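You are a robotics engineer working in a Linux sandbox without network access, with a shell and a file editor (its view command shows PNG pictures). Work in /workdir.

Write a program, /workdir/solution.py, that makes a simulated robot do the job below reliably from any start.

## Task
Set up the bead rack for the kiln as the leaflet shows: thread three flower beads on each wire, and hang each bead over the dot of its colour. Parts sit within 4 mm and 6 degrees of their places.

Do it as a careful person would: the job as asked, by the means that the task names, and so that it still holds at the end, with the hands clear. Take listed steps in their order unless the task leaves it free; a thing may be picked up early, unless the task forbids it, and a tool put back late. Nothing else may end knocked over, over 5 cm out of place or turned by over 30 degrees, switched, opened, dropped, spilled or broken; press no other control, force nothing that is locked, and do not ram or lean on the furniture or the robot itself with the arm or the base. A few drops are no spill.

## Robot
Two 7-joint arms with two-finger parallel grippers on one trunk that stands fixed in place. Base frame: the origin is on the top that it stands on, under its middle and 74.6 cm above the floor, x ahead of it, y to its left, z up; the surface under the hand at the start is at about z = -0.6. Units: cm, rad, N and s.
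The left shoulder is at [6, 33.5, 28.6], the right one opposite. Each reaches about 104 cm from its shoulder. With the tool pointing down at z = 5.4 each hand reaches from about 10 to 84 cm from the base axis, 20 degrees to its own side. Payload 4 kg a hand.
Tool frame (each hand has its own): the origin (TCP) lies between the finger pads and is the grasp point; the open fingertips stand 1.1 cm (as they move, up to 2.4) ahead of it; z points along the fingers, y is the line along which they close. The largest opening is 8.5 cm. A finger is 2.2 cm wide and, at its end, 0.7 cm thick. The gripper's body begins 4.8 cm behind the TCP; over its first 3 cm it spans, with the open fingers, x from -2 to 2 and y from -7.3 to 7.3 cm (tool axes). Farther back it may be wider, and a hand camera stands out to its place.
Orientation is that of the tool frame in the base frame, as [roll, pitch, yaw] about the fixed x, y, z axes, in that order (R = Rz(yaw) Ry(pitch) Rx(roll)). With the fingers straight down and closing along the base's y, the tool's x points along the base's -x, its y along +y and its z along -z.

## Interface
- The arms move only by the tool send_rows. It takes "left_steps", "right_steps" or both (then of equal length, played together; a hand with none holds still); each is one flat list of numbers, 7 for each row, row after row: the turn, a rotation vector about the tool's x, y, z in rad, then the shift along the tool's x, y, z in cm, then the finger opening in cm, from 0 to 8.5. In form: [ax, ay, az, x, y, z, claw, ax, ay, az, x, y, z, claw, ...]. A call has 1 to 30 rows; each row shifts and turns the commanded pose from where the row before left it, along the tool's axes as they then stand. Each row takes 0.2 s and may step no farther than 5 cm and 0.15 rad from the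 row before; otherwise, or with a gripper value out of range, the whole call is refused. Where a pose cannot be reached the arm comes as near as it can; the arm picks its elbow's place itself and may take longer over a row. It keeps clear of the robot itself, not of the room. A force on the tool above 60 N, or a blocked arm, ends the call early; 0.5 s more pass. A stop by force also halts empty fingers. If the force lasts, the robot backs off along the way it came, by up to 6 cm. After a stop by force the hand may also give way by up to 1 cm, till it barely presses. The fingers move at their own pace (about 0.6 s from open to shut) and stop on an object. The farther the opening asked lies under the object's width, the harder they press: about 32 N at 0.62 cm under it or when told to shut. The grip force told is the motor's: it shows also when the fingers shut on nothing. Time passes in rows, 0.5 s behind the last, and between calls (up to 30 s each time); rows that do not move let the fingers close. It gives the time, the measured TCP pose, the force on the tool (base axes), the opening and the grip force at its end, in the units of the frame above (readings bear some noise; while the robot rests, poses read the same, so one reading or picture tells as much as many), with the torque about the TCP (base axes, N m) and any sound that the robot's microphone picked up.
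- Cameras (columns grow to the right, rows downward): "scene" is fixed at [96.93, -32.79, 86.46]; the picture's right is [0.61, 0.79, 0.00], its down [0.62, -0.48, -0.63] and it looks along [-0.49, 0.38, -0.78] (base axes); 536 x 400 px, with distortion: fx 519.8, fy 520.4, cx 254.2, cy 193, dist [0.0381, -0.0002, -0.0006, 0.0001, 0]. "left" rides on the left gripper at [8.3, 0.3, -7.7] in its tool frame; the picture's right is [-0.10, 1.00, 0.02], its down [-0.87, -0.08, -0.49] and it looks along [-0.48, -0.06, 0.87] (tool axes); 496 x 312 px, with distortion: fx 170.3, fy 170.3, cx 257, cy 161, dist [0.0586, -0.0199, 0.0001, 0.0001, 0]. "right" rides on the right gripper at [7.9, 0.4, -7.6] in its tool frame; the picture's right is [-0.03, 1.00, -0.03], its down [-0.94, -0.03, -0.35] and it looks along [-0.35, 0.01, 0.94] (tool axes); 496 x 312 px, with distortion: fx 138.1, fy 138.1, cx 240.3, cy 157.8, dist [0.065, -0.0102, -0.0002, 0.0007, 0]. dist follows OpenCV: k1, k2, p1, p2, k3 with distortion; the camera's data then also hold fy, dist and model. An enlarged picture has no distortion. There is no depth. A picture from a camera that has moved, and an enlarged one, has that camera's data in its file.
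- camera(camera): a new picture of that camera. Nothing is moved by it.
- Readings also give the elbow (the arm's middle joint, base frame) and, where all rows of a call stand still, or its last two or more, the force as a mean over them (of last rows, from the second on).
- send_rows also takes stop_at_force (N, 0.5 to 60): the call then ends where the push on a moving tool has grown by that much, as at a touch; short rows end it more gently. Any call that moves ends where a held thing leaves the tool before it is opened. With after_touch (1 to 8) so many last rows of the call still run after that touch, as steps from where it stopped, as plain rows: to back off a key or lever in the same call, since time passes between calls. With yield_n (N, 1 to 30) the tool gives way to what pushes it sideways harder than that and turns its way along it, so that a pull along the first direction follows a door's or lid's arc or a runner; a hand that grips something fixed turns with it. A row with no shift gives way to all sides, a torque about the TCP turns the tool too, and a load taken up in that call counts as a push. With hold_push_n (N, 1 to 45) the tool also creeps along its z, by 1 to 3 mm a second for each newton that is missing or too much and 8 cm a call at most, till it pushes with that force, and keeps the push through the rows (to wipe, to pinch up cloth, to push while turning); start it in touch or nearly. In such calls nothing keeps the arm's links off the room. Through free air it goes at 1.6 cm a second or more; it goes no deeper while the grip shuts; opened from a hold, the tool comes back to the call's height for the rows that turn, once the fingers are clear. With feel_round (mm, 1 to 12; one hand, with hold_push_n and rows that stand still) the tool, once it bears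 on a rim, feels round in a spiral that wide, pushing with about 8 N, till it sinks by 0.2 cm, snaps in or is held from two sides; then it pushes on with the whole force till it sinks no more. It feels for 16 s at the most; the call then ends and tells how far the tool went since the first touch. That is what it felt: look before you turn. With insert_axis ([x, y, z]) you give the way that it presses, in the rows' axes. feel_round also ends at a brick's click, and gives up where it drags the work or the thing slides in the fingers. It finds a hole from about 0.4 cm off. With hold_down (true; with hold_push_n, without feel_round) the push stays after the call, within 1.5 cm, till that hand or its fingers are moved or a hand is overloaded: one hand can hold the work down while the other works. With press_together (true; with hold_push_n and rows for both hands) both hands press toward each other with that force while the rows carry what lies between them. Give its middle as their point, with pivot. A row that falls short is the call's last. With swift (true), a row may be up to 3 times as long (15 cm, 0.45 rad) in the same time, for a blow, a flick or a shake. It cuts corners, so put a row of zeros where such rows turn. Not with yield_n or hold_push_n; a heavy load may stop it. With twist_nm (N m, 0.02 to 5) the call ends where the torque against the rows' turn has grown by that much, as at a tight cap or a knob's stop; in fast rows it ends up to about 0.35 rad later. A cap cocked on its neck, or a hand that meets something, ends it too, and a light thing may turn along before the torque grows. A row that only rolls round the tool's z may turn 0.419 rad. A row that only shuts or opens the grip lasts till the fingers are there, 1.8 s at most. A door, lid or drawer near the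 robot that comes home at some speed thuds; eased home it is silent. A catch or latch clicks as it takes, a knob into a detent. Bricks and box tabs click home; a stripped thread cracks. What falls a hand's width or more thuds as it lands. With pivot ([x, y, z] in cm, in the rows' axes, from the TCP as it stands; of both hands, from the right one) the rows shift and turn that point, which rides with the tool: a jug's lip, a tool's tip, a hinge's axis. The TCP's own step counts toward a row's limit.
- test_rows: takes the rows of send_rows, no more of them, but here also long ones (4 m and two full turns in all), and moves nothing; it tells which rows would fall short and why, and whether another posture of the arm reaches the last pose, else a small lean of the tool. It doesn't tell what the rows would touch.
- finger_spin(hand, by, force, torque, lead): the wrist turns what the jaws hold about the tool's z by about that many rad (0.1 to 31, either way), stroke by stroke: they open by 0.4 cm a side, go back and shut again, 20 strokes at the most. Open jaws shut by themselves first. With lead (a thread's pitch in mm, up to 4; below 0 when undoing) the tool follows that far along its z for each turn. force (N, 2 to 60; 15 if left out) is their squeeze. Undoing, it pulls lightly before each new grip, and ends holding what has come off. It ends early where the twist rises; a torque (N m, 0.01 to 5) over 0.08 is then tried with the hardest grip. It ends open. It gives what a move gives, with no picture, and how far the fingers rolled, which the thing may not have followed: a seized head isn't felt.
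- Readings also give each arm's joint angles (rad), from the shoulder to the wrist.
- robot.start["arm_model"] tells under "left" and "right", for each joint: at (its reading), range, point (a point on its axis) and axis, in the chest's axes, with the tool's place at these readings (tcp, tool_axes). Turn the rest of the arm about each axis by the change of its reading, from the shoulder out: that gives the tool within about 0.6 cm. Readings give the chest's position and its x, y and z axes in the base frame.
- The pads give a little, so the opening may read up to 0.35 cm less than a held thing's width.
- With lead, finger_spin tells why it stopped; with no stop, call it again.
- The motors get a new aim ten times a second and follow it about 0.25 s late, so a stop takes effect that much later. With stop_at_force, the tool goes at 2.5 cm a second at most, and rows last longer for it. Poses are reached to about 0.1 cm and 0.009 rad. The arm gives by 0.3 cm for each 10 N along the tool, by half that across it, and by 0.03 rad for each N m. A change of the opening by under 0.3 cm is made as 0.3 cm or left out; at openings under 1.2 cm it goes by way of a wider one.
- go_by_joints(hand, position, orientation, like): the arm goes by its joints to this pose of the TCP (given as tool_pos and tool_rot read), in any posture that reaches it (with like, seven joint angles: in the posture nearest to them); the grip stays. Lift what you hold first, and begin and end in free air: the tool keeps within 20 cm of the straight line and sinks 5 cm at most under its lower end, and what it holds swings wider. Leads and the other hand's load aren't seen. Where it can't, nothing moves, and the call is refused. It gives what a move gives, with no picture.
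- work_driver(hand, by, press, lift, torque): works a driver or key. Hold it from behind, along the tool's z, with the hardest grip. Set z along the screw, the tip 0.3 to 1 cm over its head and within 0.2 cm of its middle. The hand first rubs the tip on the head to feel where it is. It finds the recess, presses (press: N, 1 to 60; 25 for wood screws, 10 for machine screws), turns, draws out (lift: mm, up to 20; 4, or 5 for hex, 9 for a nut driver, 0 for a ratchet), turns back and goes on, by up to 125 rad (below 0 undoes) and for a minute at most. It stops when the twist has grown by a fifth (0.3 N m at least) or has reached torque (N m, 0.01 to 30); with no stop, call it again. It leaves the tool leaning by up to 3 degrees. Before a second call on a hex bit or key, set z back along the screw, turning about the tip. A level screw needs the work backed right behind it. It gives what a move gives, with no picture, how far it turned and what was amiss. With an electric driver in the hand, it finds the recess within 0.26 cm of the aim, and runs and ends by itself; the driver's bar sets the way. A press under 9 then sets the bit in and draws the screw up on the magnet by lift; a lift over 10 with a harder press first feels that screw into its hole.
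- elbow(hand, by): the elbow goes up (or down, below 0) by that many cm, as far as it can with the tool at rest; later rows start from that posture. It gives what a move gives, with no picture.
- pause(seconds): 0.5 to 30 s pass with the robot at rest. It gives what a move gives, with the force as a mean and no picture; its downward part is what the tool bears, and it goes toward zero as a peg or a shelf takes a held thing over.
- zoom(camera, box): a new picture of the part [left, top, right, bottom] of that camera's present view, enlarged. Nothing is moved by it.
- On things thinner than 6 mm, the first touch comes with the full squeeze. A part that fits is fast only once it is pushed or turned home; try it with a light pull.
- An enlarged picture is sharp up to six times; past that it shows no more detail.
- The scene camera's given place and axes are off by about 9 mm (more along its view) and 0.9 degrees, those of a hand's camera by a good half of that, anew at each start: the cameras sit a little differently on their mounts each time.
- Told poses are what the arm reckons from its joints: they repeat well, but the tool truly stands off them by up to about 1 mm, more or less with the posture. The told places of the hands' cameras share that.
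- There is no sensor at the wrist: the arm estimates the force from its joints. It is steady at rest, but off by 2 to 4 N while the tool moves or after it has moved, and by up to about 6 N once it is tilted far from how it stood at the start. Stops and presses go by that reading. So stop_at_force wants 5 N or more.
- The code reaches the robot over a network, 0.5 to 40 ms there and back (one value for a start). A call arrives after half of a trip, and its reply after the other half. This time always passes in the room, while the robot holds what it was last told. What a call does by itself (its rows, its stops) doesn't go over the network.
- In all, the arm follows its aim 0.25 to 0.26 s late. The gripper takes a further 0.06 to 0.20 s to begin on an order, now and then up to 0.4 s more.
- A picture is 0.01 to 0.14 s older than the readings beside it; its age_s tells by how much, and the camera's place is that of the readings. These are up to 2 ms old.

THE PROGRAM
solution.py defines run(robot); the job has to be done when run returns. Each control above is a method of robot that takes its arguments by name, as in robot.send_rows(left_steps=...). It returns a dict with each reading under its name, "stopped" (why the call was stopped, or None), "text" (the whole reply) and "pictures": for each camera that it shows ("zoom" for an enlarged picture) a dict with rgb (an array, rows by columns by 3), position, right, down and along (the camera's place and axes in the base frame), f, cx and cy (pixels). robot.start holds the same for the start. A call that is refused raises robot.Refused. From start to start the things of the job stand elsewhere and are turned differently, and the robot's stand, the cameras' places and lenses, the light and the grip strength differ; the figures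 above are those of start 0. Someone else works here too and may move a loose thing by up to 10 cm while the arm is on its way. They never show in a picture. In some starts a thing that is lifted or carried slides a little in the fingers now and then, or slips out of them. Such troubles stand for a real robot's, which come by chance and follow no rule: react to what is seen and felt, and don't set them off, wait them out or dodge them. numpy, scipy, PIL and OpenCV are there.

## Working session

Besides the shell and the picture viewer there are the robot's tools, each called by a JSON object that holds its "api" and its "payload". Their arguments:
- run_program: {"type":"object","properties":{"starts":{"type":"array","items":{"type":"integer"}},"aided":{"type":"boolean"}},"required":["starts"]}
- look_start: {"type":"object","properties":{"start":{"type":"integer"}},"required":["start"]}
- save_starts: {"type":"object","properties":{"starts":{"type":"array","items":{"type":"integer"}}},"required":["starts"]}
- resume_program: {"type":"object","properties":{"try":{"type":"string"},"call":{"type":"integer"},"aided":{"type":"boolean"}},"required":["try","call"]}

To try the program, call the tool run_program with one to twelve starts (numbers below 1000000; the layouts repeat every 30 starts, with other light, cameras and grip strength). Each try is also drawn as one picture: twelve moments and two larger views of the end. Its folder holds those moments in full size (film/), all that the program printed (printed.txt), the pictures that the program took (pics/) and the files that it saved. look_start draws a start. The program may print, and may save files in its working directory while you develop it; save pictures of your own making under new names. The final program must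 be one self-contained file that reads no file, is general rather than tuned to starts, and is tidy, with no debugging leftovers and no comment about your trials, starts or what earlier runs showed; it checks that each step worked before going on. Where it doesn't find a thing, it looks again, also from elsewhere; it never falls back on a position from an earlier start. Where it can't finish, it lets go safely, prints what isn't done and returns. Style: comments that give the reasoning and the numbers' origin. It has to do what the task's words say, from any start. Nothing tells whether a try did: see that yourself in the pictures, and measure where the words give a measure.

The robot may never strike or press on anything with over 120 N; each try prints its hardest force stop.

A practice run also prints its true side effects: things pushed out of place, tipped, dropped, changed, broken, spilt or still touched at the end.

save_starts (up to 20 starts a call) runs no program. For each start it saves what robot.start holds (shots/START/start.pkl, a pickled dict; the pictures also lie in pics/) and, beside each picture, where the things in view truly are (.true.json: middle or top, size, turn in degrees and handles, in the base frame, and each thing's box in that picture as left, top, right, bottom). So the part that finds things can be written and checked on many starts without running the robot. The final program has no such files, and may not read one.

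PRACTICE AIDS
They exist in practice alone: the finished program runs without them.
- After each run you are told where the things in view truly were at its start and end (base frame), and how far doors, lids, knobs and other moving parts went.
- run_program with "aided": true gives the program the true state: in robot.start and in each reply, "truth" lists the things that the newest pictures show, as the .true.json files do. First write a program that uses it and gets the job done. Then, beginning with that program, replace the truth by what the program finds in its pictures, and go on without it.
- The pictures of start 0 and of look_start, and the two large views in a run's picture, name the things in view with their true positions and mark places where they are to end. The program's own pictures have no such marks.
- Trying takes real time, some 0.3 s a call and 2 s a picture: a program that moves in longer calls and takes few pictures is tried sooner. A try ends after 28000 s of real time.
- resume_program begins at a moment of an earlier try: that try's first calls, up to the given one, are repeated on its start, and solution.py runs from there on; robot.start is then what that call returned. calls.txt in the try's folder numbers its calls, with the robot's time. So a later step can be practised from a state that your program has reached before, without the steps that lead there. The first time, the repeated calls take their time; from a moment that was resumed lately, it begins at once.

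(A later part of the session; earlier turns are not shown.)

{"api": "run_program", "payload": {"starts": [120,124,129,152,157,165,140,145], "aided": true}}

```text
start 120: the program ran to its end; ended at 470 s after 446 calls; force stops 0; side effects: none; picture: runs/040_start120/film.png
truly, at the start (base frame, cm): notched end plate middle [45.5, -9.1, 3.5], turned -100.0 degrees; notched end plate middle [46.0, -13.0, 3.5], turned 82.0 degrees; bead wire middle [39.3, 32.9, 2.1], turned -88.0 degrees; flower bead middle [48.8, -19.4, 1.1], turned 166.0 degrees; flower bead middle [35.4, 32.9, 1.1], turned 95.0 degrees; flower bead middle [36.5, 28.8, 1.1], turned -71.0 degrees; bead wire middle [43.0, 33.0, 2.1], turned -88.0 degrees; flower bead middle [57.7, 50.5, 0.0], turned -157.0 degrees; flower bead middle [50.6, -33.5, 0.0], turned 95.0 degrees; flower bead middle [35.7, 17.3, 1.1], turned -165.0 degrees; bead wire middle [46.7, 33.2, 2.1], turned -88.0 degrees; flower bead middle [58.0, -16.7, 1.1], turned -149.0 degrees; flower bead middle [35.3, -34.2, 0.0], turned 39.0 degrees; flower bead middle [62.8, 5.4, 1.1], turned 177.0 degrees; bead rack foot middle [47.5, 8.2, 1.7], turned 92.0 degrees; bead rack board middle [49.8, 8.3, 1.1], turned 92.0 degrees
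truly, at the end (base frame, cm): notched end plate middle [47.2, 15.7, 5.0], turned -88.0 degrees; notched end plate middle [47.7, 0.9, 5.0], turned 92.0 degrees; bead wire middle [39.3, 32.9, 2.1], turned -88.0 degrees; flower bead middle [43.0, 3.7, 6.9], turned -178.0 degrees; flower bead middle [59.4, 13.8, 1.8], turned 2.0 degrees; flower bead middle [36.5, 28.8, 1.1], turned -71.0 degrees; bead wire middle [59.3, 15.1, 1.6], turned -90.0 degrees; flower bead middle [57.7, 50.5, 0.0], turned -157.0 degrees; flower bead middle [59.2, 15.1, 1.8], turned -178.0 degrees; flower bead middle [35.7, 17.3, 1.1], turned -165.0 degrees; bead wire middle [42.9, 8.0, 7.1], turned -88.0 degrees; flower bead middle [42.8, 12.3, 6.9], turned -178.0 degrees; flower bead middle [59.4, 16.4, 1.8], turned 2.0 degrees; flower bead middle [42.9, 8.0, 6.9], turned -179.0 degrees; brush pot middle [20.7, -48.1, 4.4], turned 8.0 degrees; glaze jar middle [25.1, 59.4, 4.3], turned 88.0 degrees
t365 row 0 leaned side 1 out 1 [0, 0]
t448 row 1 hung off by 2.9
[431 t=452] Setback: the left hand finds no way to where it is needed.
[431 t=452] Setback: the left hand finds no way to where it is needed.
[431 t=452] Setback: the left hand finds no way to where it is needed.
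[431 t=452] Setback: the left hand finds no way to where it is needed.
[431 t=452] Setback: the left hand finds no way to where it is needed.
[431 t=452] Setback: the left hand finds no way to where it is needed.
[431 t=452] Setback: the left hand finds no way to where it is needed.
[431 t=452] Setback: the left hand finds no way to where it is needed.
[431 t=452] Setback: the left hand finds no way to where it is needed.
[431 t=452] Setback: the left hand finds no way to where it is needed.
[445 t=470] Not done: the middle wire, the far wire, the last check of the near wire, the last check of the middle wire, the last check of the far wire
real 666 s cpu 33 s

start 124: the program ran to its end; ended at 1193 s after 1156 calls; force stops 0; side effects: none; picture: runs/040_start124/film.png
truly, at the start (base frame, cm): notched end plate middle [43.6, -14.3, 3.5], turned 72.0 degrees; notched end plate middle [45.1, -22.2, 3.5], turned -107.0 degrees; bead wire middle [41.8, 25.8, 2.1], turned -92.0 degrees; flower bead middle [36.7, -28.4, 1.1], turned 149.0 degrees; flower bead middle [35.4, 23.8, -0.1], turned -100.0 degrees; flower bead middle [47.0, -39.4, 1.1], turned -147.0 degrees; bead wire middle [45.6, 25.7, 2.1], turned -92.0 degrees; flower bead middle [63.5, 15.4, 1.1], turned -23.0 degrees; flower bead middle [49.2, -33.6, 1.1], turned -173.0 degrees; flower bead middle [63.7, 24.6, 1.1], turned -73.0 degrees; bead wire middle [49.5, 25.6, 2.1], turned -92.0 degrees; flower bead middle [60.9, -25.5, 1.1], turned -75.0 degrees; flower bead middle [61.2, 6.6, 1.1], turned 93.0 degrees; flower bead middle [61.8, -19.4, 1.1], turned 45.0 degrees; bead rack foot middle [48.6, -0.2, 1.6], turned 88.0 degrees; bead rack board middle [51.0, -0.3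, 1.1], turned 88.0 degrees
truly, at the end (base frame, cm): notched end plate middle [48.9, 7.3, 5.1], turned 88.0 degrees; notched end plate middle [48.4, -7.9, 5.1], turned -92.0 degrees; bead wire middle [41.8, 25.8, 2.1], turned -92.0 degrees; flower bead middle [51.8, 14.1, 1.1], turned -137.0 degrees; flower bead middle [48.5, -3.8, 7.1], turned 178.0 degrees; flower bead middle [48.7, 0.2, 7.1], turned 178.0 degrees; bead wire middle [48.7, 0.1, 7.3], turned -92.0 degrees; flower bead middle [43.8, 0.1, 7.1], turned -2.0 degrees; flower bead middle [44.0, 4.3, 7.1], turned 178.0 degrees; flower bead middle [48.8, 4.5, 7.1], turned 178.0 degrees; bead wire middle [43.9, 0.0, 7.3], turned -92.0 degrees; flower bead middle [48.6, 12.9, 1.1], turned -145.0 degrees; flower bead middle [43.7, -4.2, 7.1], turned -2.0 degrees; flower bead middle [57.6, -16.7, 1.1], turned -12.0 degrees; grog cup middle [22.1, -42.3, 3.8], turned -71.0 degrees
t329 row 0 hung off by -2.9
[411 t=392] Setback: a wire does not hang with its beads.
t689 row 0 leaned side 1 out -1 [14, 0]
  pushed back 1.45 [0, 0]
t884 row 1 leaned side -1 out 1 [0, 14]
  pushed back 1.49 [0, 0]
[875 t=917] Setback: the left hand finds no way to where it is needed.
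[903 t=944] Setback: the fingers met something beside a bead.
[933 t=972] Setback: the fingers met something beside a bead.
[961 t=1001] Setback: the fingers met something beside a bead.
[987 t=1027] Setback: the fingers met something beside a bead.
[1015 t=1055] Setback: the fingers met something beside a bead.
[1041 t=1081] Setback: the fingers met something beside a bead.
[1069 t=1110] Setback: the fingers met something beside a bead.
[1111 t=1156] Setback: the left hand finds no way to where it is needed.
[1138 t=1178] Setback: the fingers met something beside a bead.
[1155 t=1193] Not done: the far wire, the last check of the near wire, the last check of the middle wire, the last check of the far wire
real 1555 s cpu 88 s

start 129: the program ran to its end; ended at 506 s after 450 calls; force stops 0; side effects: none; picture: runs/040_start129/film.png
truly, at the start (base frame, cm): notched end plate middle [45.5, -11.7, 3.2], turned -102.0 degrees; notched end plate middle [44.7, -20.7, 3.2], turned -72.0 degrees; bead wire middle [37.2, 29.3, 1.8], turned -86.0 degrees; flower bead middle [61.2, -7.9, 0.8], turned 9.0 degrees; flower bead middle [49.0, 43.2, 0.8], turned 71.0 degrees; flower bead middle [62.2, 0.2, 0.8], turned 100.0 degrees; bead wire middle [41.0, 29.6, 1.8], turned -86.0 degrees; flower bead middle [59.1, 32.6, 0.8], turned -136.0 degrees; flower bead middle [47.0, -40.5, -0.3], turned -94.0 degrees; flower bead middle [49.2, 27.8, 0.8], turned -168.0 degrees; bead wire middle [44.7, 29.9, 1.8], turned -86.0 degrees; flower bead middle [62.9, -32.4, 0.8], turned 90.0 degrees; flower bead middle [59.5, -43.1, -0.3], turned 78.0 degrees; flower bead middle [47.0, -31.5, 0.8], turned -9.0 degrees; bead rack foot middle [46.4, 4.6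, 1.4], turned 94.0 degrees; bead rack board middle [48.8, 4.8, 0.8], turned 94.0 degrees
truly, at the end (base frame, cm): notched end plate middle [46.0, 12.0, 4.7], turned -86.0 degrees; notched end plate middle [46.9, -2.9, 4.7], turned -86.0 degrees; bead wire middle [37.3, 29.3, 1.8], turned -86.0 degrees; flower bead middle [42.1, -0.6, 6.7], turned -176.0 degrees; flower bead middle [49.0, 43.2, 0.8], turned 71.0 degrees; flower bead middle [41.7, 8.0, 6.7], turned 4.0 degrees; bead wire middle [58.0, 14.9, 1.3], turned -87.0 degrees; flower bead middle [58.0, 13.4, 1.4], turned -176.0 degrees; flower bead middle [47.0, -40.5, -0.3], turned -94.0 degrees; flower bead middle [49.2, 27.8, 0.8], turned -168.0 degrees; bead wire middle [41.9, 3.6, 6.9], turned -86.0 degrees; flower bead middle [58.1, 14.8, 1.4], turned 4.0 degrees; flower bead middle [57.8, 16.1, 1.4], turned 4.0 degrees; flower bead middle [41.9, 3.7, 6.7], turned 4.0 degrees; glaze jar middle [52.0, -52.7, 4.0], turned 168.0 degrees; glaze jar middle [65.9, -59.6, 4.0], turned -10.0 degrees
[99 t=114] Setback: a part slipped out of the right hand.
t392 row 0 leaned side 1 out -1 [0, 0]
t485 row 1 hung off by 2.9
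[435 t=488] Setback: the left hand finds no way to where it is needed.
[435 t=488] Setback: the left hand finds no way to where it is needed.
[435 t=488] Setback: the left hand finds no way to where it is needed.
[435 t=488] Setback: the left hand finds no way to where it is needed.
[435 t=488] Setback: the left hand finds no way to where it is needed.
[435 t=488] Setback: the left hand finds no way to where it is needed.
[435 t=488] Setback: the left hand finds no way to where it is needed.
[435 t=488] Setback: the left hand finds no way to where it is needed.
[435 t=488] Setback: the left hand finds no way to where it is needed.
[435 t=488] Setback: the left hand finds no way to where it is needed.
[449 t=506] Not done: the middle wire, the far wire, the last check of the near wire, the last check of the middle wire, the last check of the far wire
real 780 s cpu 47 s

start 152: the program ran to its end; ended at 826 s after 893 calls; force stops 0; side effects: none; picture: runs/040_start152/film.png
truly, at the start (base frame, cm): notched end plate middle [56.9, -18.9, 4.4], turned 117.0 degrees; notched end plate middle [62.3, -27.8, 4.4], turned -31.0 degrees; bead wire middle [19.7, 4.0, 2.9], turned -40.0 degrees; flower bead middle [74.1, -35.8, 1.8], turned -33.0 degrees; flower bead middle [75.4, -23.7, 1.8], turned -129.0 degrees; flower bead middle [56.3, 7.5, 1.3], turned 15.0 degrees; bead wire middle [22.3, 7.0, 2.9], turned -40.0 degrees; flower bead middle [28.7, 26.7, 1.8], turned -123.0 degrees; flower bead middle [80.4, -33.5, 0.6], turned 86.0 degrees; flower bead middle [57.7, 0.1, 1.8], turned 142.0 degrees; bead wire middle [24.8, 10.0, 2.9], turned -40.0 degrees; flower bead middle [33.7, 18.9, 1.8], turned -9.0 degrees; flower bead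 middle [35.5, 14.8, 1.8], turned -167.0 degrees; flower bead middle [78.0, -14.6, 1.8], turned 5.0 degrees; bead rack leaflet middle [18.2, -21.7, 13.2], turned 141.0 degrees; bead rack foot middle [45.4, -7.5, 2.4], turned 140.0 degrees
truly, at the end (base frame, cm): notched end plate middle [39.4, -2.3, 6.0], turned 140.0 degrees; notched end plate middle [51.6, -12.7, 6.0], turned -40.0 degrees; bead wire middle [41.7, 12.8, 2.3], turned -42.0 degrees; flower bead middle [46.2, -14.7, 8.1], turned -130.0 degrees; flower bead middle [49.2, -10.8, 8.1], turned -130.0 degrees; flower bead middle [39.0, -8.6, 8.1], turned -130.0 degrees; bead wire middle [45.7, -7.7, 8.3], turned -40.0 degrees; flower bead middle [40.7, 13.8, 2.6], turned 50.0 degrees; flower bead middle [42.8, 11.8, 2.5], turned 50.0 degrees; flower bead middle [42.2, -4.7, 8.1], turned -130.0 degrees; bead wire middle [42.6, -11.7, 8.3], turned -40.0 degrees; flower bead middle [45.5, -7.6, 8.1], turned -130.0 degrees; flower bead middle [41.7, 12.7, 2.5], turned -130.0 degrees; flower bead middle [42.6, -11.7, 8.1], turned -130.0 degrees; grog cup middle [44.7, -42.0, 4.4], turned 134.0 degrees; bead rack leaflet middle [18.2, -21.7, 13.2], turned 141.0 degrees
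[239 t=256] Setback: a bead is not where it was.
t408 row 0 leaned side 1 out -1 [14, 0]
  pushed back 1.44 [0, 0]
t630 row 1 leaned side 1 out -1 [14, 0]
  pushed back 1.57 [0, 0]
t805 row 2 hung off by 2.9
[878 t=808] Setback: the left hand finds no way to where it is needed.
[878 t=808] Setback: the left hand finds no way to where it is needed.
[878 t=808] Setback: the left hand finds no way to where it is needed.
[878 t=808] Setback: the left hand finds no way to where it is needed.
[878 t=808] Setback: the left hand finds no way to where it is needed.
[878 t=808] Setback: the left hand finds no way to where it is needed.
[878 t=808] Setback: the left hand finds no way to where it is needed.
[878 t=808] Setback: the left hand finds no way to where it is needed.
[878 t=808] Setback: the left hand finds no way to where it is needed.
[878 t=808] Setback: the left hand finds no way to where it is needed.
[892 t=826] Not done: the far wire, the last check of the near wire, the last check of the middle wire, the last check of the far wire
real 1248 s cpu 48 s

start 157: the program ran to its end; ended at 1038 s after 933 calls; force stops 0; side effects: none; picture: runs/040_start157/film.png
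truly, at the start (base frame, cm): notched end plate middle [25.0, -9.9, 3.6], turned 86.0 degrees; notched end plate middle [22.3, -15.8, 3.6], turned -93.0 degrees; bead wire middle [54.6, 23.3, 2.1], turned -136.0 degrees; flower bead middle [10.5, -15.5, 1.0], turned -2.0 degrees; flower bead middle [72.8, 5.4, 0.6], turned 17.0 degrees; flower bead middle [50.8, -16.3, 0.5], turned 76.0 degrees; bead wire middle [57.3, 20.5, 2.1], turned -136.0 degrees; flower bead middle [52.3, 30.6, -0.2], turned 58.0 degrees; flower bead middle [9.1, -19.7, 1.0], turned -19.0 degrees; flower bead middle [51.3, -9.5, 1.0], turned -12.0 degrees; bead wire middle [60.1, 17.7, 2.1], turned -136.0 degrees; flower bead middle [36.2, 10.8, 1.0], turned 130.0 degrees; flower bead middle [19.9, -29.2, 1.0], turned -175.0 degrees; flower bead middle [25.9, -31.8, 1.0], turned -118.0 degrees; bead rack foot middle [41.0, -0.6, 1.6], turned 44.0 degrees; bead rack board middle [42.7, -2.3, 1.0], turned 44.0 degrees
truly, at the end (base frame, cm): notched end plate middle [46.6, 4.9, 5.1], turned 44.0 degrees; notched end plate middle [35.4, -5.9, 5.1], turned -136.0 degrees; bead wire middle [44.3, -4.1, 7.3], turned 44.0 degrees; flower bead middle [44.2, 2.7, 7.1], turned -46.0 degrees; flower bead middle [37.5, 2.9, 7.1], turned 134.0 degrees; flower bead middle [40.9, -0.5, 7.1], turned -46.0 degrees; bead wire middle [40.9, -0.5, 7.3], turned 44.0 degrees; flower bead middle [37.7, -3.6, 7.1], turned -46.0 degrees; flower bead middle [41.1, -7.2, 7.1], turned 133.0 degrees; flower bead middle [34.2, -0.3, 7.1], turned -46.0 degrees; bead wire middle [37.5, 2.8, 7.3], turned 44.0 degrees; flower bead middle [40.9, 6.1, 7.1], turned -46.0 degrees; flower bead middle [44.4, -4.1, 7.1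], turned 135.0 degrees; flower bead middle [47.6, -1.0, 7.1], turned -46.0 degrees; grog cup middle [43.1, 55.6, 3.7], turned 136.0 degrees; bead rack leaflet middle [24.1, 25.3, 12.4], turned 37.0 degrees
t442 row 0 leaned side 1 out 1 [0, 0]
[419 t=474] Setback: a bead is not where it was.
t677 row 1 leaned side 1 out 1 [14, 0]
  pushed back 1.52 [0, 0]
t899 row 2 leaned side -1 out 1 [0, 12]
  pushed back 1.21 [0, 0]
[932 t=1038] The rack is set up.
real 1401 s cpu 53 s

start 165: the program ran to its end; ended at 334 s after 324 calls; force stops 0; side effects: none; picture: runs/040_start165/film.png
truly, at the start (base frame, cm): notched end plate middle [53.7, -21.4, 3.6], turned -37.0 degrees; notched end plate middle [57.6, -29.5, 3.6], turned -51.0 degrees; bead wire middle [24.4, 5.2, 2.2], turned -51.0 degrees; flower bead middle [50.1, 7.0, 1.1], turned 77.0 degrees; flower bead middle [67.8, -33.9, 1.1], turned 46.0 degrees; flower bead middle [28.8, 12.6, 1.1], turned -1.0 degrees; bead wire middle [27.3, 7.5, 2.2], turned -51.0 degrees; flower bead middle [23.4, 0.5, 1.1], turned 36.0 degrees; flower bead middle [77.1, -18.2, 0.0], turned 143.0 degrees; flower bead middle [45.9, 18.6, 0.0], turned -3.0 degrees; bead wire middle [30.2, 9.9, 2.2], turned -51.0 degrees; flower bead middle [82.0, -35.5, 0.0], turned -177.0 degrees; flower bead middle [53.1, 2.8, 1.1], turned -103.0 degrees; flower bead middle [72.3, -23.1, 1.1], turned -151.0 degrees; bead rack leaflet middle [31.2, -31.9, 12.6], turned 134.0 degrees; bead rack foot middle [45.9, -9.7, 1.7], turned 129.0 degrees
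truly, at the end (base frame, cm): notched end plate middle [41.2, -4.0, 5.0], turned -51.0 degrees; notched end plate middle [50.5, -15.5, 5.0], turned -51.0 degrees; bead wire middle [24.4, 5.2, 2.2], turned -51.0 degrees; flower bead middle [50.1, 7.0, 1.1], turned 77.0 degrees; flower bead middle [67.8, -33.9, 1.1], turned 46.0 degrees; flower bead middle [28.8, 12.6, 1.1], turned -1.0 degrees; bead wire middle [27.3, 7.5, 2.2], turned -51.0 degrees; flower bead middle [23.4, 0.5, 1.1], turned 36.0 degrees; flower bead middle [36.0, 17.5, 1.8], turned -141.0 degrees; flower bead middle [45.9, 18.6, 0.0], turned -3.0 degrees; bead wire middle [36.8, 16.4, 1.6], turned -51.0 degrees; flower bead middle [82.0, -35.5, 0.0], turned -177.0 degrees; flower bead middle [37.7, 15.5, 1.8], turned 39.0 degrees; flower bead middle [36.8, 16.5, 1.8], turned -141.0 degrees; bead rack leaflet middle [31.2, -31.9, 12.6], turned 134.0 degrees; grog cup middle [38.7, -67.8, 3.9], turned 134.0 degrees
t312 row 0 hung off by 2.9
[307 t=315] Setback: the left hand finds no way to where it is needed.
[307 t=315] Setback: the left hand finds no way to where it is needed.
[307 t=315] Setback: the left hand finds no way to where it is needed.
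[307 t=315] Setback: the left hand finds no way to where it is needed.
[307 t=315] Setback: the left hand finds no way to where it is needed.
[307 t=315] Setback: the left hand finds no way to where it is needed.
[307 t=315] Setback: the left hand finds no way to where it is needed.
[307 t=315] Setback: the left hand finds no way to where it is needed.
[307 t=315] Setback: the left hand finds no way to where it is needed.
[307 t=315] Setback: the left hand finds no way to where it is needed.
[323 t=334] Not done: the near wire, the middle wire, the far wire, the last check of the near wire, the last check of the middle wire, the last check of the far wire
real 458 s cpu 34 s

start 140: the program ran to its end; ended at 1207 s after 1106 calls; force stops 0; side effects: none; picture: runs/040_start140/film.png
truly, at the start (base frame, cm): notched end plate middle [44.6, -17.1, 4.2], turned 88.0 degrees; notched end plate middle [42.7, -26.5, 4.2], turned -119.0 degrees; bead wire middle [41.7, 26.1, 2.7], turned -93.0 degrees; flower bead middle [59.3, 16.0, 1.6], turned -5.0 degrees; flower bead middle [61.7, -25.5, 1.6], turned 34.0 degrees; flower bead middle [58.9, -33.0, 1.6], turned -12.0 degrees; bead wire middle [45.6, 25.9, 2.7], turned -93.0 degrees; flower bead middle [59.6, -19.4, 1.6], turned 54.0 degrees; flower bead middle [67.3, 30.6, 1.6], turned -55.0 degrees; flower bead middle [65.0, 9.2, 1.6], turned -38.0 degrees; bead wire middle [49.6, 25.6, 2.7], turned -93.0 degrees; flower bead middle [36.4, -32.4, 1.6], turned 138.0 degrees; flower bead middle [53.8, 37.3, 1.6], turned -65.0 degrees; flower bead middle [60.7, -40.2, 1.6], turned 44.0 degrees; bead rack foot middle [48.0, -1.2, 2.2], turned 87.0 degrees; bead rack board middle [50.4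, -1.3, 1.6], turned 87.0 degrees
truly, at the end (base frame, cm): notched end plate middle [48.4, 6.7, 5.8], turned 86.0 degrees; notched end plate middle [47.4, -9.1, 5.8], turned -93.0 degrees; bead wire middle [52.9, -1.6, 8.1], turned 87.0 degrees; flower bead middle [48.2, 3.7, 7.9], turned -4.0 degrees; flower bead middle [47.7, -5.3, 7.9], turned 177.0 degrees; flower bead middle [43.2, 3.9, 7.9], turned -27.0 degrees; bead wire middle [48.0, -0.9, 8.1], turned -93.0 degrees; flower bead middle [42.9, -0.6, 7.9], turned -3.0 degrees; flower bead middle [54.7, 28.7, 1.6], turned -88.0 degrees; flower bead middle [42.6, -5.3, 7.9], turned -3.0 degrees; bead wire middle [42.9, -0.7, 8.1], turned -93.0 degrees; flower bead middle [48.0, -0.8, 7.9], turned 177.0 degrees; flower bead middle [54.0, 13.3, 1.6], turned -133.0 degrees; flower bead middle [55.2, 16.4, 1.6], turned 149.0 degrees; glaze jar middle [51.5, -61.1, 4.7], turned 35.0 degrees
[231 t=240] Setback: a bead is not where it was.
t418 row 0 leaned side 1 out -1 [14, 0]
  pushed back 1.52 [0, 0]
t610 row 1 leaned side -1 out 1 [0, 14]
  pushed back 1.52 [0, 0]
t753 row 2 hung off by 2.9
[676 t=775] Setback: a wire does not hang with its beads.
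[689 t=787] Setback: the fingers did not close on a wire.
[875 t=972] Setback: a wire does not hang with its beads.
[905 t=1017] Setback: a bead is not where it was.
[958 t=1069] Setback: the fingers met something beside a bead.
[984 t=1094] Setback: the fingers met something beside a bead.
[1010 t=1117] Setback: the fingers met something beside a bead.
[1036 t=1141] Setback: the fingers met something beside a bead.
[1062 t=1164] Setback: the fingers met something beside a bead.
[1088 t=1190] Setback: the fingers met something beside a bead.
[1105 t=1207] Not done: the far wire, the last check of the near wire, the last check of the middle wire, the last check of the far wire
real 1647 s cpu 82 s

start 145: the program ran to its end; ended at 1314 s after 1236 calls; force stops 0; side effects: none; picture: runs/040_start145/film.png
truly, at the start (base frame, cm): notched end plate middle [43.8, -16.7, 3.6], turned 75.0 degrees; notched end plate middle [44.6, -26.6, 3.6], turned 107.0 degrees; bead wire middle [35.2, 25.0, 2.1], turned -85.0 degrees; flower bead middle [58.6, -28.4, 1.0], turned 26.0 degrees; flower bead middle [60.1, 6.8, 1.0], turned 43.0 degrees; flower bead middle [61.8, -7.4, 1.0], turned -32.0 degrees; bead wire middle [39.1, 25.3, 2.1], turned -85.0 degrees; flower bead middle [52.0, 23.2, 1.0], turned -102.0 degrees; flower bead middle [43.5, -36.0, 1.0], turned -104.0 degrees; flower bead middle [46.2, 31.9, 1.0], turned -142.0 degrees; bead wire middle [43.1, 25.6, 2.1], turned -85.0 degrees; flower bead middle [39.2, -42.6, 1.0], turned -34.0 degrees; flower bead middle [54.6, -35.0, 1.0], turned -163.0 degrees; flower bead middle [62.0, 14.1, 0.6], turned -172.0 degrees; glaze jar middle [60.4, -55.3, 4.1], turned 155.0 degrees;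 bead rack leaflet middle [15.3, 6.5, 12.4], turned 95.0 degrees
truly, at the end (base frame, cm): notched end plate middle [44.6, 6.9, 5.1], turned 95.0 degrees; notched end plate middle [45.8, -8.9, 5.1], turned 95.0 degrees; bead wire middle [35.2, 25.0, 2.1], turned -85.0 degrees; flower bead middle [40.5, -5.0, 7.2], turned 5.0 degrees; flower bead middle [40.1, -0.6, 7.2], turned -175.0 degrees; flower bead middle [39.7, 4.9, 7.2], turned -175.0 degrees; bead wire middle [45.2, -0.8, 7.4], turned -86.0 degrees; flower bead middle [45.6, -5.4, 7.2], turned -175.0 degrees; flower bead middle [47.1, 12.6, 1.0], turned -66.0 degrees; flower bead middle [44.9, 3.6, 7.2], turned -176.0 degrees; bead wire middle [40.2, -1.4, 7.4], turned -85.0 degrees; flower bead middle [45.2, -0.9, 7.2], turned 4.0 degrees; flower bead middle [51.3, 12.0, 1.7], turned -5.0 degrees; flower bead middle [46.0, 32.8, 1.7], turned -169.0 degrees; grog cup middle [34.4, 57.4, 3.6], turned 99.0 degrees; glaze jar middle [60.4, -55.3, 4.1], turned 155.0 degrees
t368 row 0 leaned side -1 out 1 [0, 14]
  pushed back 1.46 [0, 0]
t485 row 1 hung off by -2.9
[464 t=507] Setback: a wire does not hang with its beads.
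t1007 row 1 leaned side -1 out -1 [0, 14]
  pushed back 1.48 [0, 0]
[975 t=1044] Setback: the left hand finds no way to where it is needed.
[1002 t=1068] Setback: the fingers met something beside a bead.
[1031 t=1101] Setback: the fingers met something beside a bead.
[1057 t=1127] Setback: the fingers met something beside a bead.
[1083 t=1153] Setback: the fingers met something beside a bead.
[1109 t=1178] Setback: the fingers met something beside a bead.
[1138 t=1213] Setback: the fingers met something beside a bead.
[1164 t=1240] Setback: the fingers met something beside a bead.
[1190 t=1266] Setback: the fingers met something beside a bead.
[1218 t=1297] Setback: the fingers met something beside a bead.
[1235 t=1314] Not done: the far wire, the last check of the near wire, the last check of the middle wire, the last check of the far wire
real 1639 s cpu 92 s
```

```bash
cd /workdir && ls && wc -l src/*.py && ls -d runs/* 2>/dev/null | tail -12
```

```text
dev
pics
runs
shots
solution.py
src
start0
   234 src/10_base.py
   233 src/15_hand.py
   156 src/20_foot.py
   435 src/30_things.py
   364 src/40_bench.py
   764 src/50_job.py
  2186 total
runs/037_start217
runs/038_start217
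runs/039_start187
runs/039_start217
runs/040_start120
runs/040_start124
runs/040_start129
runs/040_start140
runs/040_start145
runs/040_start152
runs/040_start157
runs/040_start165
```

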